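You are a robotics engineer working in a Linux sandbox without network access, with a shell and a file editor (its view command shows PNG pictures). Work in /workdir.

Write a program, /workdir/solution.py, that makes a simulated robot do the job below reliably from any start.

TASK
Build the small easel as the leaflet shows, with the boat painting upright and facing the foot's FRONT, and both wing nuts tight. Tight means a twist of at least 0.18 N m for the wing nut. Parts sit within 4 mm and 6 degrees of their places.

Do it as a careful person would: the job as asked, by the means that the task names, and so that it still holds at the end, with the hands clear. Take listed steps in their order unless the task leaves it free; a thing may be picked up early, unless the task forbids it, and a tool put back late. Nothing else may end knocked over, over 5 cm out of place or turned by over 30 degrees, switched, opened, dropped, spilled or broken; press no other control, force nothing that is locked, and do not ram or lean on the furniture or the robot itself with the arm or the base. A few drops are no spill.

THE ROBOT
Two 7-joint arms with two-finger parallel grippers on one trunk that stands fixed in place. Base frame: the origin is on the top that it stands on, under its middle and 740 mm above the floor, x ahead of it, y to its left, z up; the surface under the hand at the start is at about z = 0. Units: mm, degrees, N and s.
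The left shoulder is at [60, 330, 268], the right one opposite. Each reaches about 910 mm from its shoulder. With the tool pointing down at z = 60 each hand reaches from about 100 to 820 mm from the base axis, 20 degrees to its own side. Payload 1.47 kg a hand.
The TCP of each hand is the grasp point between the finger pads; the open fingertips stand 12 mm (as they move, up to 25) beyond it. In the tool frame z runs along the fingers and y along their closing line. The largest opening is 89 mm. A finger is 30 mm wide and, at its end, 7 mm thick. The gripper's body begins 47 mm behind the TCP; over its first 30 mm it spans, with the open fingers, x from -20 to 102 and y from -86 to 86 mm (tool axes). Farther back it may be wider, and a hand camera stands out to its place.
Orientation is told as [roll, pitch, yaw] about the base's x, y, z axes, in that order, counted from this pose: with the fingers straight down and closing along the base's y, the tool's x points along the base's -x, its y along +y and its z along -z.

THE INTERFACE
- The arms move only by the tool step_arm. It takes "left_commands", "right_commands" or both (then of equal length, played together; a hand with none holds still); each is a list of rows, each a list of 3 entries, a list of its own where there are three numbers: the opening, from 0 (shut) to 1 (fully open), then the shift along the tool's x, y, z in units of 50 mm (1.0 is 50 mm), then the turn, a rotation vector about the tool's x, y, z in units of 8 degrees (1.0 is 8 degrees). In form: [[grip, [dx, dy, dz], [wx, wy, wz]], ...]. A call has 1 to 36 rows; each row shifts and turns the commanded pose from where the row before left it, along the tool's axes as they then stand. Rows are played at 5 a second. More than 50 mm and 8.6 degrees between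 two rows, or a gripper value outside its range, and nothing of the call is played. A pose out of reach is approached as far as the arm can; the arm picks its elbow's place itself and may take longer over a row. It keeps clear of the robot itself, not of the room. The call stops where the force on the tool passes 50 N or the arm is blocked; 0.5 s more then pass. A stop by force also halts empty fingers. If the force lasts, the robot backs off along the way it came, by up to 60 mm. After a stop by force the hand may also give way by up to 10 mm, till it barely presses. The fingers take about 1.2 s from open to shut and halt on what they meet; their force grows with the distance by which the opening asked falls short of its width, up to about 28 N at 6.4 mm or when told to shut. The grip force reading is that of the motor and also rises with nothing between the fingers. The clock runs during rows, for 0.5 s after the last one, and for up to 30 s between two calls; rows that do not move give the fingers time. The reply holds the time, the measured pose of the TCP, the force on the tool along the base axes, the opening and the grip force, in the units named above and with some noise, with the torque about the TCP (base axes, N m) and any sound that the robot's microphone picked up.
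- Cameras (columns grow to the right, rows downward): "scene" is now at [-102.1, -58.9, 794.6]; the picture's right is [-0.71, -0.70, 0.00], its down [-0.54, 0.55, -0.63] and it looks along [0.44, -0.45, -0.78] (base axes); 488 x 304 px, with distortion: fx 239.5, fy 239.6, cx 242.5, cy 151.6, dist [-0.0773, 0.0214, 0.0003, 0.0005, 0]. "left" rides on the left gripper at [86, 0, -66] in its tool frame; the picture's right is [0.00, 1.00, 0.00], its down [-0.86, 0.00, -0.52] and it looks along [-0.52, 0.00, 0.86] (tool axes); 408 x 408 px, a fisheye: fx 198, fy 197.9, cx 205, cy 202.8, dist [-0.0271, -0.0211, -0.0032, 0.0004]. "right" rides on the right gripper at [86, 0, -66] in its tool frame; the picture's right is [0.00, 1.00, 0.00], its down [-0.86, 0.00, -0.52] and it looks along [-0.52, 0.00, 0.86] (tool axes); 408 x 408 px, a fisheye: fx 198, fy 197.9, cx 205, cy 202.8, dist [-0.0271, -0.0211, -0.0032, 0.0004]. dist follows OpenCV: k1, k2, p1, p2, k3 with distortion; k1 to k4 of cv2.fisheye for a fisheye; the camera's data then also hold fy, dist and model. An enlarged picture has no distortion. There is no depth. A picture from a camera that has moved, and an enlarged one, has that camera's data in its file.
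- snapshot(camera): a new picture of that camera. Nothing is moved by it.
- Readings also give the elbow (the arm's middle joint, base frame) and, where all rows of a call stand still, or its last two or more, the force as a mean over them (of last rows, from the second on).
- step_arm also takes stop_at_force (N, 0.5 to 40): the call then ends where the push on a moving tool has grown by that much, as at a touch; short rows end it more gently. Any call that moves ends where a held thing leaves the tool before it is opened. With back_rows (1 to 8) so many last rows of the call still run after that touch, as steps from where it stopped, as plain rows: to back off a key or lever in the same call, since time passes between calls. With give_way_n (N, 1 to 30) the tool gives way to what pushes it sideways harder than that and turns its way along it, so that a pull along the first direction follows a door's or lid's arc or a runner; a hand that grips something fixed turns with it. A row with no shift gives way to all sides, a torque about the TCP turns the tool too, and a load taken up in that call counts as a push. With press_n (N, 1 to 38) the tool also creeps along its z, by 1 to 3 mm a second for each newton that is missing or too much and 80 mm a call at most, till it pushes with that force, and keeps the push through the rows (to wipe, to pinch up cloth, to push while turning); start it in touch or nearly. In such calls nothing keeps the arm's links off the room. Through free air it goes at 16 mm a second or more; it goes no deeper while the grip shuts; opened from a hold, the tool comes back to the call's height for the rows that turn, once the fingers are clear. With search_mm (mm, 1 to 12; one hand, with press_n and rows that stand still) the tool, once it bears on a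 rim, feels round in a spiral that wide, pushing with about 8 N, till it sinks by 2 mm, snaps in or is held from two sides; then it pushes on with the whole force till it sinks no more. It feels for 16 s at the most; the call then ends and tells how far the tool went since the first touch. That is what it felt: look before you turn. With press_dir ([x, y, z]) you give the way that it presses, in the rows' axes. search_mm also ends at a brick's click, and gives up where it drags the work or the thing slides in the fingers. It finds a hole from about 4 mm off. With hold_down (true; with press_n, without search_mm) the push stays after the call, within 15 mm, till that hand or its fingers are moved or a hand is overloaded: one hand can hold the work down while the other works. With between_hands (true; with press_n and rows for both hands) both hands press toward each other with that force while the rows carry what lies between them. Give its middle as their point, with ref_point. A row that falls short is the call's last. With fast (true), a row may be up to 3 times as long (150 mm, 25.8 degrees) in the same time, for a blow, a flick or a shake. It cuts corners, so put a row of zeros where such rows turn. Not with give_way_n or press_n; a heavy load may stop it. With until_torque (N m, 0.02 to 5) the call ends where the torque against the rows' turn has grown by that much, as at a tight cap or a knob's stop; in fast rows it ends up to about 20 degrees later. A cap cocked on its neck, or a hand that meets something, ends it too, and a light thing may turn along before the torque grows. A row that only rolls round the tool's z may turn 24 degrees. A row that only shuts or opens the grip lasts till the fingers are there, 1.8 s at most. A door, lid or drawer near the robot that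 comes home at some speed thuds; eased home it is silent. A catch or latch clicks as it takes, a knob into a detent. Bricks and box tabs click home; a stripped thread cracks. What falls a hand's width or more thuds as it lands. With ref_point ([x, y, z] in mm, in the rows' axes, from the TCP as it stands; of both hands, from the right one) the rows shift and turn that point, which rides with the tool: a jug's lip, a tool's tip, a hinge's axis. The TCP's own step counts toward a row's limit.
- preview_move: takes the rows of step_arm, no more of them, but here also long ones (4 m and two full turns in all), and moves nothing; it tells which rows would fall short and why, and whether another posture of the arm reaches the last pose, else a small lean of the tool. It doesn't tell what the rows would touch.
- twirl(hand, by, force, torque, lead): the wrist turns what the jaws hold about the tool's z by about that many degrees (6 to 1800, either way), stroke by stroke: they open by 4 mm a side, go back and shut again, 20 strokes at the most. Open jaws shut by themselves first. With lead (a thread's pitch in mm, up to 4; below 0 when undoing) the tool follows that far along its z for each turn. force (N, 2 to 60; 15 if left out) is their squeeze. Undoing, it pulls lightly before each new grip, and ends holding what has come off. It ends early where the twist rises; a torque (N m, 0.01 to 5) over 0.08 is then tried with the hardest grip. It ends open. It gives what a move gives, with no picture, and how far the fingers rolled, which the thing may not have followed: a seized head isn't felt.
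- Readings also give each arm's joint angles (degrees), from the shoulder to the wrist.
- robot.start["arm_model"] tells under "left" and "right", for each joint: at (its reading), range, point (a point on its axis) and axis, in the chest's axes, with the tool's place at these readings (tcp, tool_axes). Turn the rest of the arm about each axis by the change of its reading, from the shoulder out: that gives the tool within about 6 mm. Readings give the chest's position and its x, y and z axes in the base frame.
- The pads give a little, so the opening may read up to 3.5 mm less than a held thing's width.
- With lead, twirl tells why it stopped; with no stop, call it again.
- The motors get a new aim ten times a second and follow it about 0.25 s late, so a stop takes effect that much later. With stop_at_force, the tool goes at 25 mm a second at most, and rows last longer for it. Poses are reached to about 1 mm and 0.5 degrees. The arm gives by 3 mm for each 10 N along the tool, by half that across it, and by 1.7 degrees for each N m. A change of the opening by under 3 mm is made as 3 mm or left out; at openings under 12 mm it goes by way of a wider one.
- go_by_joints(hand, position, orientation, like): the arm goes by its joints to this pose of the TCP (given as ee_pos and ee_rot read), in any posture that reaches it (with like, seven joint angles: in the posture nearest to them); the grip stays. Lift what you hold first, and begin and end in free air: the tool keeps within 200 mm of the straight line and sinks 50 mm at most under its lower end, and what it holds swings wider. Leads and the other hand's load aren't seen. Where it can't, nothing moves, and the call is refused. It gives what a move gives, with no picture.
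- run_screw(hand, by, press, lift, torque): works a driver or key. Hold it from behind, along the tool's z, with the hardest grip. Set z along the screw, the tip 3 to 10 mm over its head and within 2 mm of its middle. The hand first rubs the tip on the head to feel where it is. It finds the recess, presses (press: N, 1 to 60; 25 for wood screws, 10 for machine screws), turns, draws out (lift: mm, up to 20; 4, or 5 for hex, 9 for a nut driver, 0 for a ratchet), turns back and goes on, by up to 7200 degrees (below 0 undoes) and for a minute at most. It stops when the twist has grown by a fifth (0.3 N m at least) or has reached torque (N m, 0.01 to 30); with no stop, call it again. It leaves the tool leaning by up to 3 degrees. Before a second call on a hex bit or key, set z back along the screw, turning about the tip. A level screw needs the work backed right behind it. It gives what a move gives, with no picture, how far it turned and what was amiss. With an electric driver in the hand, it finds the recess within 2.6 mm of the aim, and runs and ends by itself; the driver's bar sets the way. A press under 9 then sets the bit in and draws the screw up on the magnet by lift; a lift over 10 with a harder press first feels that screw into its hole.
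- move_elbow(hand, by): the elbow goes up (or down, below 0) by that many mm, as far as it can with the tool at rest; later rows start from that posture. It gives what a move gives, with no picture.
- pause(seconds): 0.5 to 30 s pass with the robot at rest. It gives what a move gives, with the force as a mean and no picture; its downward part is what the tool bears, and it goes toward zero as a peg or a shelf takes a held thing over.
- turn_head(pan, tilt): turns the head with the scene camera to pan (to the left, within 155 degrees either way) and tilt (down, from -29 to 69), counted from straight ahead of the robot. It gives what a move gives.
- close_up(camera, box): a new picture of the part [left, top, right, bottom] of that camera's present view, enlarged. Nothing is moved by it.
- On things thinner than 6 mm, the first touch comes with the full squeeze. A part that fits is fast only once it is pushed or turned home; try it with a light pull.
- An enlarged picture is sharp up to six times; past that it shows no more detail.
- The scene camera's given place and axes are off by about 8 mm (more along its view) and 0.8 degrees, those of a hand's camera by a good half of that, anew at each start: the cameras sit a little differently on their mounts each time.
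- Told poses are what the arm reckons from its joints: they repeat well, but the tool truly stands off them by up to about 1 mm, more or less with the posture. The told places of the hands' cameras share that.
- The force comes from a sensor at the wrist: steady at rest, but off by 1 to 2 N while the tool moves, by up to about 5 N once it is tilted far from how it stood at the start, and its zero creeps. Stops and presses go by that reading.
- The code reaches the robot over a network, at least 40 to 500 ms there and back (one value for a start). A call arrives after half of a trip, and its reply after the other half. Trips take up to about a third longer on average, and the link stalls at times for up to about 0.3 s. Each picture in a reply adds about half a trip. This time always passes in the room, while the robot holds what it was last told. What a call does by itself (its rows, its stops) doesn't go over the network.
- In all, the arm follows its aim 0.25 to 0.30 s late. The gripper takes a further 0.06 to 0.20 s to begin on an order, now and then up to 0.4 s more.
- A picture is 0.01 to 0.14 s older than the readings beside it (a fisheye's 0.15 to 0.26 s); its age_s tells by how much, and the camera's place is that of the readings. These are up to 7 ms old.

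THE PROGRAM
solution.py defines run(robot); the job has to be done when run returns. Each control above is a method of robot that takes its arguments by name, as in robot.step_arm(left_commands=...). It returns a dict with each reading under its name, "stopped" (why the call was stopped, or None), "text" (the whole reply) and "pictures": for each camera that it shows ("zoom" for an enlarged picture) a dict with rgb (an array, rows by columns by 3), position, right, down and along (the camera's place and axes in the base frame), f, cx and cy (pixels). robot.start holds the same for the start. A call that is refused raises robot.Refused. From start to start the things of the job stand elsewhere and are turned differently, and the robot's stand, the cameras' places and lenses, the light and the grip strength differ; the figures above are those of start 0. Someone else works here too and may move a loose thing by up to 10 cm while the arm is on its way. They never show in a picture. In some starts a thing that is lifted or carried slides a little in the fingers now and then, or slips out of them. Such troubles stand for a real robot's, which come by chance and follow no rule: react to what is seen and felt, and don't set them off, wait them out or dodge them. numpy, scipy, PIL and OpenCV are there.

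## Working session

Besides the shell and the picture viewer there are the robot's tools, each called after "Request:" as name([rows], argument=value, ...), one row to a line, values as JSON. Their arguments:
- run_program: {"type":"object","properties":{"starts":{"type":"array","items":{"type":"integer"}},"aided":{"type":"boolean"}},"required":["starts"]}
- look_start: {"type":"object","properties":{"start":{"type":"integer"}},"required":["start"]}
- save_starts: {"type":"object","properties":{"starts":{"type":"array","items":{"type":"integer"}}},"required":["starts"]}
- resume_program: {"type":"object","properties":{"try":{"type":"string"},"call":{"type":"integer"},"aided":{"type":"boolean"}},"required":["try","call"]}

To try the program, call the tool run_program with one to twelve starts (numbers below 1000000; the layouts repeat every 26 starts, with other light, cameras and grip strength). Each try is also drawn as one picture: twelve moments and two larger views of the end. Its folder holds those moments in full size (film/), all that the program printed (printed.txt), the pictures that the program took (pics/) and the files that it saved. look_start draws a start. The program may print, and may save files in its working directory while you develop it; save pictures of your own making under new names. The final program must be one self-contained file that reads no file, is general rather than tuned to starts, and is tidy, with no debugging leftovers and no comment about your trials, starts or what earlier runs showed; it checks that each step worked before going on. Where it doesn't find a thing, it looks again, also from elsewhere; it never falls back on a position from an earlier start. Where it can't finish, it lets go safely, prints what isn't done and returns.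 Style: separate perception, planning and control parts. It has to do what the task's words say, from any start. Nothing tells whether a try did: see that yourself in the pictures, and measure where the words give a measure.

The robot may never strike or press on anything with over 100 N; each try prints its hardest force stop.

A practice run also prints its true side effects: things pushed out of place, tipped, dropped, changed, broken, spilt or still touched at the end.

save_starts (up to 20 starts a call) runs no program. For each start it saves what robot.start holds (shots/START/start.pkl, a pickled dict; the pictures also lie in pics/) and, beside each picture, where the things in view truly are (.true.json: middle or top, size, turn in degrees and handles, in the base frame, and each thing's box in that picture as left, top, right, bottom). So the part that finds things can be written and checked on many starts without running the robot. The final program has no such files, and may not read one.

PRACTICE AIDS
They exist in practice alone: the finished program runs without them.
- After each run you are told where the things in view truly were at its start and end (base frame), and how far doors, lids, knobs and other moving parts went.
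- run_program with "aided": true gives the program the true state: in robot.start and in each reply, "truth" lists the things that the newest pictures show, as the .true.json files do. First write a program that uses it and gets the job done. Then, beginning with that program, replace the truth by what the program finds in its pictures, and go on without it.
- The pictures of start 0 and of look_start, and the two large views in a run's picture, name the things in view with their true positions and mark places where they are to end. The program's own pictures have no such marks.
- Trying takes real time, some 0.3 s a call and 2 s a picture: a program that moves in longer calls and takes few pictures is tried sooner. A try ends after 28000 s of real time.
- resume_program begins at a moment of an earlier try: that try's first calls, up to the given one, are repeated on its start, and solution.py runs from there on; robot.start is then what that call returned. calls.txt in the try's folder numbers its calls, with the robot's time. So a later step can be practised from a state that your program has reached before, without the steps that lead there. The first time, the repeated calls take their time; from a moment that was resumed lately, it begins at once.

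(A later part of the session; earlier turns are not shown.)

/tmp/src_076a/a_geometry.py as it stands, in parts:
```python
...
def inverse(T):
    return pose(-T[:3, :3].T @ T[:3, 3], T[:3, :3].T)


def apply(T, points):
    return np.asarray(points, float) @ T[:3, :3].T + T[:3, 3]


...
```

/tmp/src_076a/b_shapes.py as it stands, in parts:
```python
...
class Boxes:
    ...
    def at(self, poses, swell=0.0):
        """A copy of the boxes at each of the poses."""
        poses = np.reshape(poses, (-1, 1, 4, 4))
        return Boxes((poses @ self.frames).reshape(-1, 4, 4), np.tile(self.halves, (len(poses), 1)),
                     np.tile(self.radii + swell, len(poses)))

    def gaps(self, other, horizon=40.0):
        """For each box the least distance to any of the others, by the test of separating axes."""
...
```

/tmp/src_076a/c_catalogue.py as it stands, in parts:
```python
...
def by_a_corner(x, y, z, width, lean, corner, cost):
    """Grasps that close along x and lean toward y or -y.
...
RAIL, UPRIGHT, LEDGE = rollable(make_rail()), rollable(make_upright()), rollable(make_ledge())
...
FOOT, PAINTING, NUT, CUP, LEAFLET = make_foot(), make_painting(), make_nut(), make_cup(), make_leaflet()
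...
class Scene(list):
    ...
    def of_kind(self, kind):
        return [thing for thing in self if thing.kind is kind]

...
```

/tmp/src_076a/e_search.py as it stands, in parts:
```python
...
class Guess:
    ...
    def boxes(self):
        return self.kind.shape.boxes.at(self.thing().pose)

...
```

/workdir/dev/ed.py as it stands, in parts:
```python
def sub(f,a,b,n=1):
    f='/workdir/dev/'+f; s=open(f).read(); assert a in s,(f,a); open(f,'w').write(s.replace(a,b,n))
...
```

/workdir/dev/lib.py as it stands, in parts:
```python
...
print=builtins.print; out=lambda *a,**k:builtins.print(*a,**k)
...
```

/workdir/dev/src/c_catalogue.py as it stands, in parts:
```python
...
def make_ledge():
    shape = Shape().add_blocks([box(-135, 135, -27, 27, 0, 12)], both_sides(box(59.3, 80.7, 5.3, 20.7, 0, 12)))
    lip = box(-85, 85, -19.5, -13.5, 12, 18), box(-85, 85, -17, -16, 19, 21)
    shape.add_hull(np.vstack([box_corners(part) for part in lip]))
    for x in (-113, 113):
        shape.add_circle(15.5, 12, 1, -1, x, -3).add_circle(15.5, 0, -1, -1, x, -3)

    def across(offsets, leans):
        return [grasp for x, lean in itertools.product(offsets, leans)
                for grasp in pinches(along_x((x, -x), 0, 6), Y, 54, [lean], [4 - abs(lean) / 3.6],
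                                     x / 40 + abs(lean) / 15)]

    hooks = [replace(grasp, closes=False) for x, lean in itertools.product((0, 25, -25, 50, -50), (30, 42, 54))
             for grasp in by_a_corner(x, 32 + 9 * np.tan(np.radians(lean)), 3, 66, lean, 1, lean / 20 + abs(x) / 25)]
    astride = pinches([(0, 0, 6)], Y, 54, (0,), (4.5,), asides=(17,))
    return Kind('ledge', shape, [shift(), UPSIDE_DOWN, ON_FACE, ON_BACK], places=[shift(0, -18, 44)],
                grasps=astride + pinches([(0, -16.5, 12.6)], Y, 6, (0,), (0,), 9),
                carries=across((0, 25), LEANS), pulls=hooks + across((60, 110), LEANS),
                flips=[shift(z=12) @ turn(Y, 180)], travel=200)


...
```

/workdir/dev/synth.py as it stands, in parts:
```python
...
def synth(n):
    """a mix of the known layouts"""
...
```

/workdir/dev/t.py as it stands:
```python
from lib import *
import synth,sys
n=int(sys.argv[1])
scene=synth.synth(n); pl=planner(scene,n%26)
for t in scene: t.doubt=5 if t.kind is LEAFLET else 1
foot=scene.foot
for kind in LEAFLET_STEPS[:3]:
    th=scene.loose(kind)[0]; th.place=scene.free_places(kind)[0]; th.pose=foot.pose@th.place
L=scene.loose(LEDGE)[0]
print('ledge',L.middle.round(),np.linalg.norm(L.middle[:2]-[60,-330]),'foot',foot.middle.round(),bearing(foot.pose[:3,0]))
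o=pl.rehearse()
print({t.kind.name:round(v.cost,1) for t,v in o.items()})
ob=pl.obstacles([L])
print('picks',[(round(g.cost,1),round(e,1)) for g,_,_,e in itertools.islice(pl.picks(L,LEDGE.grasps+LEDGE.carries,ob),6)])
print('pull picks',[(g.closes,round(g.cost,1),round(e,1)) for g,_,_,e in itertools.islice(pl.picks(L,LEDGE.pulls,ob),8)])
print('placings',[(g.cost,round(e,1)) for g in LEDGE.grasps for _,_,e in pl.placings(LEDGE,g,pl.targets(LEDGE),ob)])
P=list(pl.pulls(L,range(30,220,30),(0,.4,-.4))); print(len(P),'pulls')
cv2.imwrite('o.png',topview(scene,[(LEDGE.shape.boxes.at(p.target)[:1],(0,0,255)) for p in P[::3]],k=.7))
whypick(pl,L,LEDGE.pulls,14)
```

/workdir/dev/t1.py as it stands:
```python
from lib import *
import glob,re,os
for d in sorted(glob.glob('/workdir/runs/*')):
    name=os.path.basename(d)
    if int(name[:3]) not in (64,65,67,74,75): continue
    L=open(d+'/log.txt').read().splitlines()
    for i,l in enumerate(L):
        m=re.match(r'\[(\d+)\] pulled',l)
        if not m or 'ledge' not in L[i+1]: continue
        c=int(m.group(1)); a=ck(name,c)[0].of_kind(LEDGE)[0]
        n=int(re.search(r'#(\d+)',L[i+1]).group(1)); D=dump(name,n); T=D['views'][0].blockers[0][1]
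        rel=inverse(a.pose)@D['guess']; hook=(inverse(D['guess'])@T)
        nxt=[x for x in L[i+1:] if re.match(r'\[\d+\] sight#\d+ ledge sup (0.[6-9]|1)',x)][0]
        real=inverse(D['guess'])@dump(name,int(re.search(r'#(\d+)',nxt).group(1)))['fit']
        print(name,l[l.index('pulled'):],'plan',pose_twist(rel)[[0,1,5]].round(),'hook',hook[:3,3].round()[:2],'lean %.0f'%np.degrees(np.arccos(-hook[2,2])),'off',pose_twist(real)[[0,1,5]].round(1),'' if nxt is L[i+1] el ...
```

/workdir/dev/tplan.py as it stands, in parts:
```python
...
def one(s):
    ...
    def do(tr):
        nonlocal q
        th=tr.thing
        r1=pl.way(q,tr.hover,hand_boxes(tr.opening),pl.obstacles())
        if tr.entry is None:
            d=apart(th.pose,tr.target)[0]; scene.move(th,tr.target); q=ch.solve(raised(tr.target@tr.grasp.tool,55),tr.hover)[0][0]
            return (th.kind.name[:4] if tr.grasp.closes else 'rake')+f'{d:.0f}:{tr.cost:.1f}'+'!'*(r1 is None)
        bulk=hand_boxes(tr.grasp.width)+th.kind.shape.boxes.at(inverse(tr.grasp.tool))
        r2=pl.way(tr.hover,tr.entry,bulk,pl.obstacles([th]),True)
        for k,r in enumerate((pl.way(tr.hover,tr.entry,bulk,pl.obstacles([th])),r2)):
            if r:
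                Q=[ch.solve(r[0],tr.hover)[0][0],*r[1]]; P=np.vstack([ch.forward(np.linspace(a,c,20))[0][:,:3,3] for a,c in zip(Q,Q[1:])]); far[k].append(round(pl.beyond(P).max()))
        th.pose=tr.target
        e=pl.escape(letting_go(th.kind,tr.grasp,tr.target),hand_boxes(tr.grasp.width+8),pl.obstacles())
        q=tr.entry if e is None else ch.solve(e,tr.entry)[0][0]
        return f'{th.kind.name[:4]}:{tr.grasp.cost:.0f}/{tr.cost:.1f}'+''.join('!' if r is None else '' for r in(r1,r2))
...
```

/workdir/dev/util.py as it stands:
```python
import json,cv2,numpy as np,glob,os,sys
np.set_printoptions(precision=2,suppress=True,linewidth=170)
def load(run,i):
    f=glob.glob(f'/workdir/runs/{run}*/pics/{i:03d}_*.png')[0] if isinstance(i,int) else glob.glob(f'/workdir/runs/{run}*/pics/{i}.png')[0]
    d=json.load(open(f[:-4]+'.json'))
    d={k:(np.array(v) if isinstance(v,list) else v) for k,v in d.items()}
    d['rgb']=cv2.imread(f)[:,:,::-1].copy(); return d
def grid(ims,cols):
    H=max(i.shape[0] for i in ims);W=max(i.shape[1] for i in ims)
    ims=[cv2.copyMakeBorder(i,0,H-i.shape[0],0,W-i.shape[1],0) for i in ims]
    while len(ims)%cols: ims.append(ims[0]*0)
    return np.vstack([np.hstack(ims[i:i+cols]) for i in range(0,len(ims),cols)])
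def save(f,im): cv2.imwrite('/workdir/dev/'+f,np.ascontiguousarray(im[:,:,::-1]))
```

```bash
cd /workdir/dev; cat src/e_search.py
```

```text
# ======================================================================================
# Perception, part 2: finding the things on the table
# ======================================================================================

def disc(radius):
    return cv2.getStructuringElement(cv2.MORPH_ELLIPSE, (2 * radius + 1, 2 * radius + 1))


def footprint(solids, size):
    """The cells of a map that the solids, given in cells, cover as seen from above."""
    covered = np.zeros(size, np.uint8)
    for solid in solids:
        cv2.fillConvexPoly(covered, cv2.convexHull(np.int32(solid[:, 1::-1].round())), 1)
    return covered


def silhouettes(view, things):
    """The pixels of a view that the things cover."""
    covered = np.zeros(view.size[::-1], np.uint8)
    for corners in (apply(thing.pose, solid) for thing in things for solid in thing.kind.shape.solids):
        pixels = view.project((corners[:, None] + corners).reshape(-1, 3) / 2)
        cv2.fillConvexPoly(covered, cv2.convexHull(np.int32(pixels.round())), 1)
    return cv2.dilate(covered, disc(1))


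def light_cue(tone):
    return tone[..., 0]


def ink_cue(tone):
    """How much darker than the paper round it a pixel is."""
    light = light_cue(tone)
    return np.clip((cv2.morphologyEx(light, cv2.MORPH_CLOSE, np.ones((31, 31), np.uint8)) - light - 0.1) / 0.4, 0, 1)


def grey_edge_cue(tone):
    """How much the lightness changes at a pixel that is away from all colour."""
    spread = cv2.morphologyEx(light_cue(tone), cv2.MORPH_GRADIENT, np.ones((3, 3), np.uint8))
    return np.clip((spread - 0.06) / 0.16, 0, 1) * (1 - cv2.dilate(warmth(tone), np.ones((5, 5), np.uint8)))


@dataclass
class Pattern:
    """Points, in levels of equal height, where a cue should be strong (weight above 0) or absent (below 0)."""

    cue: callable
    points: np.ndarray
    weights: np.ndarray

    @classmethod
    def of(cls, cue, present, absent):
        return cls(cue, np.vstack([present, absent]),
                   np.r_[np.full(len(present), 1 / len(present)), np.full(len(absent), -1 / len(absent))])


@functools.lru_cache(maxsize=None)
def pattern(kind, rest):
    """How a thing that lies in this way shows on the table map: by its outline or, the leaflet, by its drawings."""
    if kind is LEAFLET:
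        points = np.array([(x, 0, z) for x in range(-200, 201, 3) for z in LEAFLET_LINES])
        inked = np.array([any(left <= x <= right for left, right in LEAFLET_LINES[z]) for x, _, z in points])
        return Pattern.of(ink_cue, apply(BOARD, points[inked]), apply(BOARD, points[~inked]))
    covered = footprint([apply(kind.resting(170, 170, 0, rest), solid) for solid in kind.shape.solids], (340, 340))
    away = cv2.distanceTransform(1 - covered, cv2.DIST_L2, 3)
    cue, height, near, far = (grey_edge_cue, 24, 12, 26) if kind is CUP else (warmth, 12, 4, 11)
    present, absent = (np.c_[np.argwhere(cells) - 170, np.full(cells.sum(), height)]
                       for cells in (covered > 0, (away > near) & (away < far)))
    return Pattern.of(cue, present, absent)


@dataclass(eq=False)
class Guess:
    """Where a thing may lie, and how well the table map bears that out."""

    kind: Kind
    rest: int
    x: float
    y: float
    yaw: float
    score: float
    height: float = 0.0

    def thing(self, turned=0.0):
        if self.kind is LEAFLET:
            return Thing(LEAFLET, shift(self.x, self.y) @ turn(Z, self.yaw), ROUGH)
        resting = self.kind.resting(self.x, self.y, self.yaw + turned, self.rest)
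        return Thing(self.kind, shift(z=self.height) @ resting, ROUGH)

    def boxes(self):
        return self.kind.shape.boxes.at(self.thing().pose)

    def overlaps(self, boxes):
        return self.boxes.gaps(boxes).min() < -6


class TableMap:
    """What several views show of a part of the table, laid out as if seen from straight above."""

    CELL = 3.0

    def __init__(self, views, area, screens=(), known=()):
        self.views, self.screens = views, screens
        xs, ys = (np.arange(*span, self.CELL) for span in area[:2])
        self.grid = np.stack(np.meshgrid(xs, ys, 0.0, indexing='ij'), -1)[:, :, 0]
        self.cues, self.layers = {}, {}
        self.unexplained = [np.float32(1 - silhouettes(view, known)) for view in views]

    def layer(self, cue, height):
        """A cue's mean over the views on a level plane, but for what the known things explain.

        Steep views count most, and screened ones not at all.
        """
        if cue not in self.cues:
            self.cues[cue] = [cue(tones(view.smooth)) for view in self.views]
        if (cue, height) not in self.layers:
            points = self.grid + Z * height
            few = points[::4, ::4]
            total, weights = np.zeros((2, *points.shape[:2]))
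            for view, picture, unexplained in zip(self.views, self.cues[cue], self.unexplained):
                pixels = view.project(points).astype(np.float32)
                weight = view.clear(few.reshape(-1, 3), self.screens).reshape(few.shape[:2])
                steepness = unit(view.camera[:3, 3] - few)[..., 2]
                weight = cv2.erode(weight.astype(np.float32), np.ones((5, 5))) * steepness ** 4
                weight = cv2.resize(weight, points.shape[1::-1]) * view.within(pixels)
                share = 1 if cue is light_cue else cv2.remap(unexplained, pixels, None, cv2.INTER_LINEAR)
                total += weight * share * cv2.remap(picture, pixels, None, cv2.INTER_LINEAR)
                weights += weight * (0.15 + 0.85 * share)
            self.layers[cue, height] = (total / (weights + 1e-4)).astype(np.float32)
        return self.layers[cue, height]

    def table(self):
        """The cells within the outline of the largest light patch, the table's top, and those well inside it."""
        light = self.layer(light_cue, 0)
        patches = np.uint8(light > np.percentile(light, 93) - 0.27)
        patches = cv2.morphologyEx(patches, cv2.MORPH_OPEN, np.ones((5, 5), np.uint8))
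        _, labels, sizes, _ = cv2.connectedComponentsWithStats(patches)
        top = np.uint8(labels == 1 + sizes[1:, cv2.CC_STAT_AREA].argmax())
        outline = cv2.dilate(cv2.fillConvexPoly(0 * top, cv2.convexHull(cv2.findNonZero(top)), 1), disc(4))
        return outline, cv2.erode(cv2.dilate(top, disc(20)), disc(24)) | cv2.erode(outline, disc(30))

    def matches(self, marks, yaw, lift):
        """How well the pattern, turned by this angle and lifted by so much, fits at each cell."""
        points = apply(turn(Z, yaw), marks.points)
        cells = np.round(points[:, :2] / self.CELL).astype(int)
        half = np.abs(cells).max(0)
        score = 0
        for height in np.unique(marks.points[:, 2]):
            level = marks.points[:, 2] == height
            kernel = np.zeros(2 * half + 1, np.float32)
            np.add.at(kernel, tuple((cells[level] + half).T), marks.weights[level])
            layer = self.layer(marks.cue, height + lift)
            score = score + cv2.filter2D(layer, -1, kernel, borderType=cv2.BORDER_CONSTANT)
        return score

    def guesses(self, kind, least, turns=None, lifts=(0,)):
        """Where a thing of this kind may lie, the likeliest first."""
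        size = np.ptp(kind.shape.corners, axis=0).max()
        outline, inland = self.table
        plausible = outline if size > 150 else outline * (0.4 + 0.6 * inland)
        found = []
        for rest in range(len(kind.rests) if kind is NUT else 1):
            yaws = np.arange(0, 360 / kind.likeness(rest), np.clip(900 / size, 4, 30)) if turns is None else turns
            scores = np.max([[self.matches(pattern(kind, rest), yaw, lift) for yaw in yaws] for lift in lifts], 0)
            best = scores.max(0) * plausible
            for i, j in np.argwhere((best > least) & (best == cv2.dilate(best, disc(5)))):
                found.append(Guess(kind, rest, *self.grid[i, j, :2], yaws[scores[:, i, j].argmax()], best[i, j]))
        return sorted(found, key=lambda guess: -guess.score)


def measure(thing, views, scene, spread, yaw_spread=None):
    """Fit a thing that stands on something level; `spread` is how far off it may be."""
    size = np.linalg.norm(np.ptp(thing.kind.shape.corners, axis=0))
    shapes = [thing.kind.shape] + [LOADED_HOLDER] * (thing.kind is HOLDER and not scene.of_kind(PAINTING))
    rise = 0.6 * spread if thing.doubt >= ROUGH else 0.5
    spreads = [spread, spread, rise, 0.15, 0.15, yaw_spread or 100 * spread / size]
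    fits = [fit_shape(shape, thing.pose, views, spreads, pose(thing.middle), scene.around(thing)) for shape in shapes]
    return max(fits, key=lambda fit: fit.support)


def locate(thing, views, scene, spread):
    """Measure a thing, and try the poses too that would fit nearly as well.

    A loose wing nut may have rolled into another rest, and a long part may have been pushed along.
    """
    kind, fit = thing.kind, measure(thing, views, scene, spread)
    middle = apply(fit.pose, kind.shape.middle)
    if kind is NUT and thing.place is None and fit.support < 0.85:
        pivot, spreads = pose(middle), [3, 3, 0.5, 0.15, 0.15, 12]
        guesses = [NUT.resting(*middle[:2], bearing(side * fit.pose[:3, 0]), rest)
                   for rest in range(len(NUT.rests)) for side in (1, -1)]
    elif kind is PAINTING or kind.ends and thing.place is None and fit.support < 0.96:
        axes = np.roll(fit.pose[:3, :3], -np.ptp(kind.shape.corners, axis=0).argmax(), 1)
        pivot, spreads = pose(middle, axes), [14, 1.5, 1.5, 0.5, 1, 1]
        guesses = [pose(axes[:, 0] * way) @ fit.pose for way in (0, -30, 30, -60, 60)]
    else:
        return fit
    best = max((fit_shape(kind.shape, guess, views, spreads, pivot, scene.around(thing)) for guess in guesses),
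               key=lambda fit: fit.support)
    better = best.support > fit.support + 0.04 and best.points > 0.7 * fit.points
    return best if better and max(apart(best.pose, fit.pose)) > 3 else fit


def picture_faces_front(T, views, scene):
    """Whether the painting's blue side is the one that this pose takes for its front; None if neither is in sight."""
    blues = []
    for side in (-1, 1):
        points = apply(T, list(itertools.product(range(-60, 61, 15), [side * 8.5], range(30, 101, 10))))
        blue = [0.0]
        for view in views:
            pixels = view.project(points)
            seen = view.within(pixels) & (unit(view.camera[:3, 3] - points) @ T[:3, 1] * side > 0.2)
            seen[seen] = view.clear(points[seen], [pair for pair in scene.around() if pair[0] is not PAINTING.shape])
            if seen.sum() > 20:
                blue.append(np.mean(tones(view.sample(pixels[seen]))[:, 1] < -0.25))
        blues.append(max(blue))
    return bool(blues[0] > blues[1]) if abs(blues[0] - blues[1]) > 0.3 else None


def seen_in_place(part, views, scene, least):
    """The pose in which the views show a part in its place on the easel, or None if they do not."""
    kind, seat = part.kind, scene.foot.pose @ part.place
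    guesses, spread, slack = [seat], [1.5, 1.5, 1.5, 0.7, 0.7, 1], 0
    if kind is PAINTING:
        guesses = [seat @ shift(x=x) for x in (0, -8, 8, -16, 16)]
    if kind is NUT:
        guesses = [shift(z=-THREAD / 2) @ seat @ turn(Z, yaw) for yaw in range(0, 180, 30)]
        spread, slack = [1.5, 1.5, 2.5, 0.3, 0.3, 15], THREAD / 2
    fits = [fit_shape(kind.shape, guess, views, spread, others=scene.around(part)) for guess in guesses]
    fit = max(fits, key=lambda fit: fit.support * fit.merit * fit.points)
    off = np.abs(apply(fit.pose, kind.shape.middle) - apply(guesses[0], kind.shape.middle)) - slack * Z
    backward = kind is PAINTING and picture_faces_front(fit.pose, views, scene) is False
    if kind is CLAMP:
        right, wrong = (evidence(kind.shape, T, views, scene.around(part)) for T in kind.either_way(fit.pose))
        backward = wrong > 1.7 * right > 0
    print('final', kind.name, len(views), round(fit.support, 2), fit.points, pose_twist(inverse(seat) @ fit.pose).round(1), backward)  # DEV
    return fit.pose if fit.support > least and off.max() < 4 and not backward else None


def leaflet_near(thing, views):
    """The leaflet's pose, measured anew round this one; None if the views do not bear it out."""
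    x, y, yaw = *thing.pose[:2, 3], bearing(thing.pose[:3, 0])
    table = TableMap(views, box(x - 300, x + 300, y - 300, y + 300, 0, 0))
    found = table.guesses(LEAFLET, 0.42, yaw + np.arange(-6, 7))
    return found[0].thing().pose if found else None


def recognise(rivals, views, scene):
    """Of the guesses for one spot, the thing that close views from above bear out best; or None."""
    best, highest = None, 0
    if rivals[0].kind is NUT:
        rivals = [replace(rivals[0], rest=rest) for rest in range(len(NUT.rests))]
    for guess in rivals:
        for turned in range(0, 360, 45 if guess.kind is NUT else 180):
            thing = guess.thing(turned)
            fit = measure(thing, views, scene, 8, 18 if guess.kind is NUT else None)
            merit = fit.merit + 0.5 * guess.score - 0.08 * (guess.rest > 0)
            merit += 0.25 * np.log1p(fit.points) * (guess.kind in WOODEN)
            if fit.support > guess.kind.least_support and merit > highest:
                best, highest = replace(thing, pose=fit.pose), merit
    print('   recognise', [(g.kind.name, g.rest, round(float(g.score), 2)) for g in rivals][:3], '-> none') if best is None else None  # DEV
    return best


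def draped(thing, scene):
    """The pose in which a thing would come to lie if it sank straight down onto the table and the low things there."""
    offsets = apply(thing.pose, thing.kind.shape.edges[::3, :3]) - thing.middle
    columns = (offsets + thing.middle) * [1, 1, 0] + np.arange(1, 60, 2)[:, None, None] * Z
    covered = np.zeros(columns.size // 3, bool)
    for other in scene:
        if other.middle[2] < 60 and np.linalg.norm(other.middle - thing.middle) < 280:
            back = inverse(other.pose)
            covered |= other.kind.shape.hides(apply(back, columns.reshape(-1, 3)), apply(back, thing.middle + 1e5 * Z))
    heights = 2 * covered.reshape(len(columns), -1).sum(0) - offsets[:, 2]
    plane = np.c_[np.ones(len(offsets)), offsets[:, :2]]
    z, a, b = linprog([1, 0, 0], -plane, -heights, bounds=[(0, None), (-1, 1), (-1, 1)]).x
    return shift(*thing.middle[:2], z) @ turn(np.degrees(np.arctan([b, -a, 0]))) @ pose(-thing.middle) @ thing.pose


def fallen_poses(guess, scene):
    """The poses to try for a thing that may have fallen: each rest and turn, on the table and on what lies there."""
    kind = guess.kind
    step, offsets = (45, [0]) if kind in (NUT, CUP) else (180, [0, -15, 15, -30, 30])
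    for rest, offset in itertools.product(range(len(kind.rests)), offsets):
        for turned in range(0, 360 // kind.likeness(rest), step):
            thing = replace(guess, rest=rest).thing(turned)
            thing.pose = pose(apply(turn(Z, guess.yaw), offset * X)) @ thing.pose
            on_others = draped(thing, scene)
            if np.abs(apply(on_others - thing.pose, kind.shape.corners)).max() > 4:
                yield on_others
            if abs(offset) < 20:
                yield thing.pose


def recognise_fallen(rivals, views, scene):
    """The same for a thing that may lie any way up or askew, from views of several sides."""
    others = sum((thing.kind.shape.boxes.at(thing.pose) for thing in scene), Boxes.of([]))
    best, highest = None, 0.35
    for kind, guess in {guess.kind: guess for guess in reversed(rivals)}.items():
        def fitted(T):
            spread = [5, 5, 2, 6, 6, 18] if kind in (NUT, CUP) else [8, 5, 3, 8, 2, 3]
            pivot = pose(apply(T, kind.shape.middle)) @ turn(Z, guess.yaw)
            return fit_shape(kind.shape, T, views, spread, pivot, scene.around())

        def is_borne(T):
            lowest = kind.lowest(kind.level(T))
            return -3 < lowest < 3 or (lowest > 0 and kind.shape.boxes.at(T).gaps(others).min() < 3)

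        fits = sorted(map(fitted, fallen_poses(guess, scene)), key=lambda fit: -fit.merit)
        fits = fits[:3] + [fit for fit in fits[3:] if is_borne(fit.pose)][:4]
        for fit in fits + [fitted(fit.pose) for fit in fits]:
            merit = fit.merit + 0.03 * (abs(kind.level(fit.pose)[2, :3] @ kind.rests[0][2, :3] - 1) < 1e-6)
            print('      ', kind.name, 'sup %.2f merit %.3f low %.1f' % (fit.support, fit.merit, kind.lowest(fit.pose)), apply(fit.pose, kind.shape.middle).round(), fit.pose[2, :3].round(2)) if fit.support > 0.6 and is_borne(fit.pose) else None  # DEV
            if fit.support > 0.6 and merit > highest and is_borne(fit.pose):
                found = kind.level(max(filter(is_borne, kind.either_way(fit.pose)),
                                       key=lambda T: evidence(kind.shape, T, views, scene.around())))
                lowest = kind.lowest(found)
                best, highest = Thing(kind, shift(z=-lowest * (lowest < 3)) @ found, 1.5), merit
    return best
```

```bash
cd /workdir/dev; sleep 570; cut -c1-260 tplan.syn2 | tail -n +6
```

```text
127  [canv:0/1.6] back:1/1.2 upri:0/2.3 upri:0/4.0 ledg:0/1.1 pain:1/2.4 canv:0/0.2 head:0/0.1 wing:0/0.3 wing:0/0.8 dipp:1/1.4 dipp:1/1.4 72s out [-44, -40, -38] [-44, -40, -38]
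128  [ledg:2/2.3] back:0/0.1 upri:0/1.9 upri:1/3.0 ledg:0/1.0 pain:1/1.7 canv:3/4.3 head:0/0.2 wing:0/0.4 wing:0/0.7 dipp:1/1.3 dipp:1/1.4 58s out [-24, -8, 74] [-38, -24, -19]
126  [ledg:3/4.9] [wing:0/4.2] back:0/0.2 upri:0/1.3 upri:0/1.3 ledg:0/1.1 pain:1/2.0 canv:0/0.1 head:0/1.0 wing:0/0.3 wing:0/0.6 dipp:1/1.3 [foot42:1.6] dipp:1/1.4 134s out [-35, -16, -8] [-39, -16, -8]
130  [rake90:4.7] [wing:0/4.0] back:0/0.1 upri:1/2.0 upri:4/7.2 ledg:0/0.9 pain:1/1.4 canv:0/0.5 head:0/0.2 wing:0/0.4 wing:0/0.6 dipp:1/1.3 dipp:1/1.4 56s out [-56, -47, -8] [-56, -47, -8]
129  [ledg:2/2.3] [wing:0/1.6] back:0/0.3 upri:1/5.8 upri:5/9.0 ledg:0/1.0 pain:1/1.3 canv:1/2.1 head:0/0.2 wing:0/0.3 wing:0/0.7 dipp:1/1.3 dipp:1/1.4 101s out [-15, -13, 58] [-26, -26, -15]
132  back:0/0.1 upri:1/1.5 upri:0/2.9 [ledg120:10.5] ledg:0/1.4 pain:1/1.4 canv:0/0.5 head:0/0.1 wing:0/0.2 wing:0/0.9 dipp:1/1.3 dipp:1/1.4 87s out [-49, -11, -2] [-49, -46, -21]
131  [wing:0/0.0] [dipp:0/0.0] back:0/0.2 upri:0/0.3 upri:0/0.5 ledg:FAIL pain:1/1.8 canv:0/1.1 head:0/0.1 wing:0/0.9 [foot42:1.6] wing:0/0.4 dipp:1/1.5 dipp:1/2.3 133s out [-70, -52, -35] [-70, -52, -35]
133  back:0/0.2 upri:0/0.3 upri:0/0.3 [rake120:9.5] ledg:0/1.0 pain:1/2.3 canv:0/0.2 head:0/0.1 wing:0/0.4 wing:0/0.8 dipp:1/1.5 dipp:1/2.9 74s out [-30, -25, -23] [-30, -25, -23]
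134  [upri:0/2.3] [ledg90:9.0] [wing:0/3.0] back:0/0.2 upri:0/1.4 upri:0/2.7 ledg:0/2.8 pain:1/1.8 canv:0/0.2 head:0/0.3 wing:0/0.3 wing:0/0.8 dipp:1/1.3 dipp:1/2.1 108s out [-30, -30, -4] [-33, -30, -30]
135  [ledg:3/3.5] back:0/1.2 upri:0/0.3 upri:1/2.3 ledg:0/0.9 pain:1/2.0 canv:0/5.5 head:1/1.2 wing:0/0.9 wing:0/1.0 dipp:1/1.6 [foot42:1.6] dipp:1/2.0 57s out [-47, -41, -12] [-47, -41, -19]
136  back:0/3.8 upri:0/0.3 upri:0/0.3 ledg:0/1.0 pain:1/2.7 canv:0/0.1 head:0/0.1 wing:0/0.2 wing:0/0.6 dipp:1/1.4 dipp:1/2.0 26s out [-37, -27, -2] [-37, -27, -2]
138  back:0/0.2 upri:1/2.5 upri:0/0.5 ledg:0/1.0 pain:1/1.9 canv:0/0.4 head:0/0.1 wing:0/0.4 wing:0/0.8 dipp:1/1.4 dipp:1/1.4 38s out [-56, -27, -24] [-56, -33, -27]
137  [ledg:1/1.1] [wing:0/13.1] back:0/0.2 upri:0/0.5 upri:3/3.9 ledg:0/1.0 pain:1/1.8 canv:0/2.0 head:0/1.7 wing:0/0.3 wing:0/0.8 dipp:1/1.3 dipp:1/1.4 47s out [-19, -12, 169] [-22, -21, -19]
140  back:0/0.1 upri:0/0.4 upri:0/1.2 ledg:FAIL pain:1/1.6 canv:0/0.1 head:0/0.1 wing:0/0.6 wing:0/0.8 dipp:1/1.4 dipp:1/1.5 37s out [-90, -23, 8] [-90, -57, -22]
139  [ledg:2/3.3] back:0/0.2 upri:2/4.3 upri:4/8.6 ledg:0/1.0 pain:1/1.5 canv:0/0.3 head:0/0.3 wing:0/0.1 wing:0/0.5 dipp:1/1.3 dipp:1/1.4 75s out [-31, -7, 42] [-36, -31, -7]
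141  [ledg:2/2.3] back:0/0.1 upri:0/0.3 upri:0/0.3 ledg:0/0.8 pain:1/2.1 canv:0/1.1 head:0/0.1 wing:0/0.7 wing:0/0.9 dipp:1/1.4 dipp:1/1.6 49s out [-56, -45, -17] [-56, -45, -17]
142  back:0/0.1 upri:0/2.2 upri:0/2.3 ledg:0/1.3 pain:1/2.2 canv:0/0.3 head:0/0.3 wing:0/0.6 wing:0/0.7 dipp:1/1.3 dipp:1/1.5 33s out [-76, -46, -27] [-76, -46, -27]
143  [rake60:3.3] [ledg:1/1.1] [wing:0/3.1] back:0/0.1 upri:1/1.8 upri:1/3.5 ledg:0/0.9 pain:1/1.4 canv:0/0.1 head:0/2.0 wing:0/0.4 wing:0/0.7 dipp:1/1.3 dipp:1/2.3 70s out [-76, -19, -10] [-76, -72, -19]
144  [wing:0/3.4] back:0/1.5 upri:0/1.2 upri:1/1.6 ledg:0/2.4 pain:1/2.3 canv:0/1.6 head:0/0.1 wing:0/0.4 wing:0/0.7 dipp:1/1.3 dipp:1/1.4 58s out [-35, -31, -13] [-40, -38, -35]
```

```bash
cd /workdir/dev; for n in 131 140; do python t.py $n 2>&1 | head -6; cp o.png o$n.png; done; python - <<'E'
import cv2,numpy as np
cv2.imwrite('o.png',np.hstack([cv2.resize(cv2.imread(f'o{n}.png'),None,fx=.9,fy=.9,interpolation=cv2.INTER_AREA) for n in (131,140)]))
from lib import *
import synth
for n in (131,140):
    sc=synth.synth(n);L=sc.of_kind(LEDGE)[0]; F=sc.of_kind(LEAFLET)[0]
    print(n,round(L.kind.shape.boxes.at(L.pose).gaps(F.kind.shape.boxes.at(F.pose),200).min()),apply(inverse(F.pose),L.middle).round())
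E
```

```text
ledge [ 832. -613.   10.] 821.976439745584 foot [ 653. -242.   22.] -10.4634450358214
{'ledge': inf, 'painting': np.float64(1.8), 'canvas clamp': np.float64(2.1), 'head rail': np.float64(0.1), 'wing nut': inf, 'dipper cup': inf}
picks []
pull picks [(False, 2.7, np.float64(3.9)), (False, 3.1, np.float64(3.9)), (False, 3.7, np.float64(3.7)), (False, 4.1, np.float64(0.4)), (False, 4.7, np.float64(7.8))]
placings [(0.0, np.float64(5.2)), (0.0, np.float64(0.9)), (9, np.float64(4.6)), (9, np.float64(0.1))]
2 pulls
ledge [ 805. -639.   11.] 806.4555506139343 foot [ 612. -373.   22.] -146.45878489549133
{'ledge': inf, 'painting': np.float64(1.8), 'canvas clamp': np.float64(0.1), 'head rail': np.float64(0.1), 'wing nut': np.float64(0.8), 'dipper cup': np.float64(1.4)}
picks []
pull picks [(False, 2.1, np.float64(0.9)), (False, 2.7, np.float64(2.0)), (False, 3.1, np.float64(1.1)), (False, 3.7, np.float64(1.9)), (False, 4.1, np.float64(1.9)), (False, 4.7, np.float64(2.0))]
placings [(0.0, np.float64(0.9)), (0.0, np.float64(2.4)), (9, np.float64(0.1)), (9, np.float64(2.0))]
15 pulls
131 38 [-313. -147.   10.]
140 19 [-293. -112.   11.]
```

View /workdir/dev/o.png

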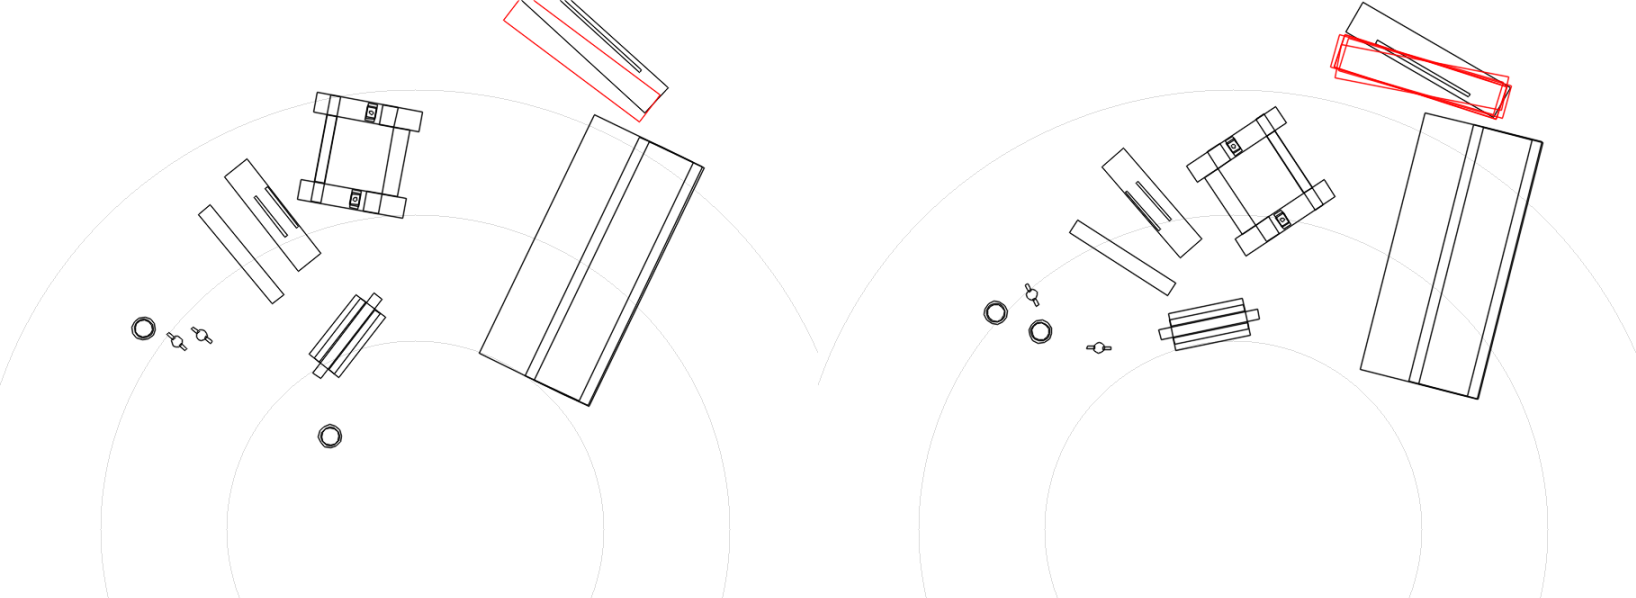

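```bash
cd /workdir/dev; pkill -f tplan.py; cut -c1-200 tplan.syn2 | tail -n +25 | grep -c . ; grep -c FAIL tplan.syn2; python t1.py; ls tplan*
```

```text
0
2
064_start164 pulled None [ 2.7 -1.3  5.8] 88.7 plan [-15.  53.   0.] hook [-25. -37.] lean 54 off [ 4.4 -5.6 -0.4] 
064_start171 pulled None [ 0.1 -0.3  0.5] 88.9 plan [ 1. 25. -5.] hook [ -1. -39.] lean 42 off [1.2 0.4 0.1] 
064_start172 pulled None [ 1.  -1.2 -0.2] 88.9 plan [  -0. -115.    0.] hook [50. 39.] lean 42 off [-5.1  1.1 -0.1] 
064_start174 pulled None [ 0.8 -0.6  0.5] 88.4 plan [21. 82.  0.] hook [ -0. -38.] lean 42 off [-9.7  2.   2.5] 
064_start176 pulled None [-0.1 -0.4  0.7] 88.4 plan [-1. 85.  0.] hook [ -1. -39.] lean 42 off [-2.4 -0.7  2.2] 
064_start177 pulled None [-0.3 -0.9  0.6] 88.8 plan [  0. 115.   0.] hook [-25. -39.] lean 42 off [ 6.3 -1.   0.1] 
064_start179 pulled None [ 0.7 -0.1  3. ] 88.8 plan [  0. -85.   0.] hook [25. 42.] lean 30 off [ -3.5  31.9 -11.2] 
065_start185 pulled [0.8 0.  0.7] 88.9 plan [-5. 54. 11.] hook [  0. -39.] lean 42 off [-1.7 -1.1  0.9] 
065_start190 pulled [ 2.2 -1.8  5.8] 88.8 plan [-16.  51.   1.] hook [-25. -38.] lean 54 off [ 5.5 -6.7 -1.7] 
065_start191 pulled [0.3 0.1 2.6] 88.8 plan [ -0. -55.  -0.] hook [-0. 41.] lean 30 off [-1.1 10.8 -1.3] 
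065_start192 pulled [0.3 0.7 0.1] 88.8 plan [ -1. -84.  -0.] hook [25. 41.] lean 30 off [-0.4 -0.6  0.3] 
067_start185 pulled [ 0.8  0.1 -0.1] 88.6 plan [11. 84. 16.] hook [ 25. -39.] lean 42 off [-20.1  -0.4   9.6] 
067_start193 pulled [0.3 0.7 0.7] 88.7 plan [  0. -25.   0.] hook [ 1. 42.] lean 30 off [0.2 0.3 0.2] 
067_start194 pulled [ 0.9 -0.6  0.4] 88.8 plan [  1. -25.   5.] hook [-0. 42.] lean 30 off [-0.5  1.7 -0.2] 
067_start195 pulled [ 2.  -0.4  2.3] 88.8 plan [-7. 24. -0.] hook [  1. -41.] lean 30 off [ 3.9 -2.3 -1.6] 
067_start197 pulled [-0.1 -0.5  0. ] 88.9 plan [ 0. 24. -5.] hook [ -0. -39.] lean 42 off [-1.1  2.3  1.3] 
067_start198 pulled [2.1 0.3 2.7] 88.8 plan [  -1. -115.    0.] hook [51. 38.] lean 42 off [-4.   0.9 -3.8] 
067_start200 pulled [ 1.3 -0.8  2.2] 88.9 plan [-11.  84.  16.] hook [ -0. -42.] lean 30 off [ 2.8 -2.7 -6.5] 
067_start202 pulled [0.  0.8 1.1] 88.3 plan [-1. 85.  0.] hook [-25. -40.] lean 42 off [ 1.2 -1.3 -1.3] 
074_start203 pulled [-1.  -0.9 -0.1] 88.3 plan [ 10.  85. -16.] hook [  1. -38.] lean 42 off [ 0.8  0.4 -0.4] 
074_start205 pulled [ 1.1 -1.2  3.8] 88.8 plan [ -0. -85.  -0.] hook [25. 41.] lean 30 off [-2.5 14.  -6.3] 
074_start211 pulled [ 0.5  1.  -0.7] 88.8 plan [-12.  84.  16.] hook [ 25. -39.] lean 42 off [-2.6 -0.4  3.7] 
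074_start214 pulled [ 0.7 -0.7 -0.1] 88.7 plan [-1. 55.  0.] hook [ -1. -38.] lean 42 off [ 0.  -1.2  0.3] 
075_start216 pulled [-0.2 -3.5 -2. ] 88.8 plan [-15.  53.   0.] hook [-50. -39.] lean 42 off [ 19.2  -8.  -24.3] LOST
075_start217 pulled [ 1.4 -1.5  2.4] 88.7 plan [  0. -55.  -0.] hook [-1. 41.] lean 30 off [-1.8  4.4 -3.4] 
075_start218 pulled [ 1.2 -0.8 -2. ] 88.8 plan [  0. -85.   0.] hook [-0. 38.] lean 42 off [0.4 2.1 0.3] 
075_start219 pulled [ 0.4 -0.9  2.8] 88.7 plan [  0. -25.  -0.] hook [-0. 41.] lean 30 off [-1.3  9.2 -4.9] 
075_start220 pulled [ 1.6 -1.9  3.5] 89.0 plan [  0. -55.  -0.] hook [ 0. 41.] lean 30 off [ -2.2  29.5 -11.2] 
075_start221 pulled [ 0.3 -0.3  0.1] 88.7 plan [-8. 24. -0.] hook [  0. -42.] lean 30 off [ 5.3 -0.5  0. ] 
075_start223 pulled [2.7 0.3 2.2] 88.8 plan [-0. 25. -5.] hook [  0. -38.] lean 42 off [ 1.5 -1.2 -1.2] 
075_start224 pulled [ 1.1 -0.5  2.1] 88.8 plan [   1. -115.    0.] hook [50. 40.] lean 42 off [-22.8  10.9 -28.8] LOST
075_start226 pulled [0.2 0.  0.2] 88.4 plan [21. 82. -0.] hook [  1. -39.] lean 42 off [-9.5 -1.9  0.7] 
tplan.new
tplan.out
tplan.out2
tplan.py
tplan.syn
tplan.syn2
```

```bash
cd /workdir/dev; cp /tmp/src_076a/g_planning.py src/g_planning.py; python - <<'E'
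from ed import *
sub(C,"""    hooks = [replace(grasp, closes=False) for x, lean in itertools.product((0, 25, -25, 50, -50), (30, 42, 54))
             for grasp in by_a_corner(x, 32 + 9 * np.tan(np.radians(lean)), 3, 66, lean, 1, lean / 20 + abs(x) / 25)]
""","""    hooks = [replace(grasp, closes=False) for x in (0, 20, -20, 36, -36, 50, -50)
             for lean, cost in ((42, 1.8), (54, 2.7), (30, 3))
             for grasp in by_a_corner(x, 32 + 9 * np.tan(np.radians(lean)), 3, 66, lean, 1, cost + (x / 28) ** 2)]
""")
E
sed -i "s|return (th.kind.name\[:4\] if tr.grasp.closes else 'rake')+|return (th.kind.name[:4] if tr.grasp.closes else 'rake(x%.0f,l%.0f)'%(tr.grasp.tool[0,3],np.degrees(np.arccos(-tr.grasp.tool[2,2]))))+|" tplan.py
python build.py; cut -c1-230 tplan.new | grep rake; timeout 570 python tplan.py 3 6 8 9 10 11 12 13 16 18 > tplan.a; cut -c1-230 tplan.a
```

```text
2941 lines
 3  back:0/0.1 upri:0/0.3 upri:0/0.4 [rake90:5.0] ledg:0/4.7 pain:1/1.8 canv:0/0.2 head:0/0.1 wing:0/0.7 wing:0/0.8 dipp:1/1.3 dipp:1/2.1 64s out [-59, -50, -33] [-59, -50, -33]
 8  [rake60:5.8] [ledg:1/1.6] back:0/0.6 upri:0/0.5 upri:0/0.5 ledg:0/1.1 pain:1/1.7 canv:0/0.2 head:0/0.2 wing:0/0.6 wing:0/0.6 dipp:1/1.3 dipp:1/1.7 68s out [-41, -20, 10] [-41, -40, -36]
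 9  back:0/2.1 upri:0/0.5 upri:0/0.9 [rake60:2.5] ledg:0/1.1 pain:1/2.2 canv:0/0.2 head:0/0.1 wing:0/0.4 wing:0/0.9 dipp:1/1.3 dipp:2/3.1 52s out [-67, -32, 8] [-67, -32, -25]
10  [canv:0/0.2] back:0/0.1 upri:0/1.3 upri:0/3.4 [rake90:3.0] ledg:0/1.2 pain:1/2.0 canv:0/0.3 head:0/0.1 wing:0/0.6 wing:0/0.7 dipp:1/1.3 dipp:1/1.4 82s out [-38, -35, -31] [-38, -31, -31]
11  [rake30:2.7] [ledg:2/2.1] back:0/1.0 upri:0/1.8 upri:1/3.2 ledg:0/1.3 pain:1/1.4 canv:1/1.3 head:0/0.2 wing:0/0.3 wing:0/0.6 dipp:1/1.5 dipp:1/2.5 47s out [-61, -60, -31] [-61, -60, -58]
12  [canv:0/0.3] [wing:0/3.4] [wing:0/5.0] back:0/0.3 upri:1/2.4 upri:0/4.1 [rake30:2.0] ledg:0/1.7 pain:1/1.4 canv:0/0.6 head:0/0.1 wing:0/0.2 wing:0/0.7 dipp:1/1.3 dipp:1/1.4 96s out [-53, -42, -17] [-53, -42, -17]
13  [rake30:3.0] back:0/0.8 upri:0/0.3 upri:0/1.5 ledg:0/1.0 pain:1/2.2 canv:0/0.2 head:0/0.2 wing:0/0.5 wing:0/0.7 dipp:1/1.4 dipp:1/1.4 39s out [-46, -31, -23] [-60, -56, -46]
15  [rake30:3.5] [ledg:2/2.3] [wing:0/3.1] back:0/0.1 upri:0/0.9 upri:1/1.8 ledg:0/1.0 pain:1/1.9 canv:0/0.1 head:0/0.2 wing:0/0.3 wing:0/1.0 dipp:1/1.3 dipp:1/1.4 46s out [-47, -24, 7] [-47, -24, -19]
 3  back:0/0.1 upri:0/0.3 upri:0/0.4 [rake(x20,l42)90:5.1] ledg:0/4.7 pain:1/1.8 canv:0/0.2 head:0/0.1 wing:0/0.7 wing:0/0.8 dipp:1/1.3 dipp:1/2.1 78s out [-59, -50, -33] [-59, -50, -33]
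 6  [wing:0/5.4] [wing:0/2.9] back:0/1.3 upri:1/2.3 upri:4/6.5 [ledg90:6.7] ledg:0/1.0 pain:1/1.6 canv:0/0.2 head:0/0.1 wing:0/0.3 wing:0/0.6 dipp:1/1.3 dipp:1/1.5 147s out [-76, -67, -46] [-76, -67, -46]
 8  [rake(x-36,l54)60:6.4] [ledg:1/1.6] back:0/0.6 upri:0/0.5 upri:0/0.5 ledg:0/1.1 pain:1/1.7 canv:0/0.2 head:0/0.2 wing:0/0.6 wing:0/0.6 dipp:1/1.3 dipp:1/1.7 83s out [-41, -20, 10] [-41, -40, -36]
 9  back:0/2.1 upri:0/0.5 upri:0/0.9 [rake(x0,l30)60:4.0] ledg:0/1.1 pain:1/2.2 canv:0/0.2 head:0/0.1 wing:0/0.4 wing:0/0.9 dipp:1/1.3 dipp:2/3.1 64s out [-67, -32, 8] [-67, -32, -25]
10  [canv:0/0.2] back:0/0.1 upri:0/1.3 upri:0/3.4 [rake(x0,l42)90:4.2] ledg:0/1.2 pain:1/2.0 canv:0/0.3 head:0/0.1 wing:0/0.6 wing:0/0.7 dipp:1/1.3 dipp:1/1.4 101s out [-38, -35, -31] [-38, -31, -31]
11  [rake(x0,l42)30:3.4] [ledg:2/2.1] back:0/1.0 upri:0/1.8 upri:1/3.2 ledg:0/1.3 pain:1/1.4 canv:1/1.3 head:0/0.2 wing:0/0.3 wing:0/0.6 dipp:1/1.5 dipp:1/2.5 59s out [-61, -60, -31] [-61, -60, -58]
13  [rake(x0,l54)30:4.1] back:0/0.8 upri:0/0.3 upri:0/1.5 ledg:0/1.0 pain:1/2.2 canv:0/0.2 head:0/0.2 wing:0/0.5 wing:0/0.7 dipp:1/1.4 dipp:1/1.4 50s out [-46, -31, -23] [-60, -56, -46]
12  [canv:0/0.3] [wing:0/3.4] [wing:0/5.0] back:0/0.3 upri:1/2.4 upri:0/4.1 [rake(x0,l30)30:3.5] ledg:0/1.7 pain:1/1.4 canv:0/0.6 head:0/0.1 wing:0/0.2 wing:0/0.7 dipp:1/1.3 dipp:1/1.4 118s out [-53, -42, -17] [-53, -42, -17]
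18  back:0/0.1 upri:0/0.5 upri:1/1.5 [rake(x0,l42)90:4.9] ledg:0/1.0 pain:1/1.5 canv:0/0.2 head:0/0.2 wing:0/0.2 wing:0/0.8 dipp:1/1.3 dipp:1/1.8 73s out [-91, -85, -46] [-91, -85, -46]
16  [wing:0/6.6] [upri:0/0.4] [upri:0/0.3] [wing:0/0.3] [rake(x20,l42)120:6.1] [wing:0/3.1] back:0/0.2 upri:1/2.5 upri:0/3.7 ledg:0/0.9 pain:1/1.7 canv:2/3.3 head:0/2.0 wing:0/0.4 wing:0/1.0 dipp:1/1.3 dipp:1/1.4 219s out [-15, -3
```

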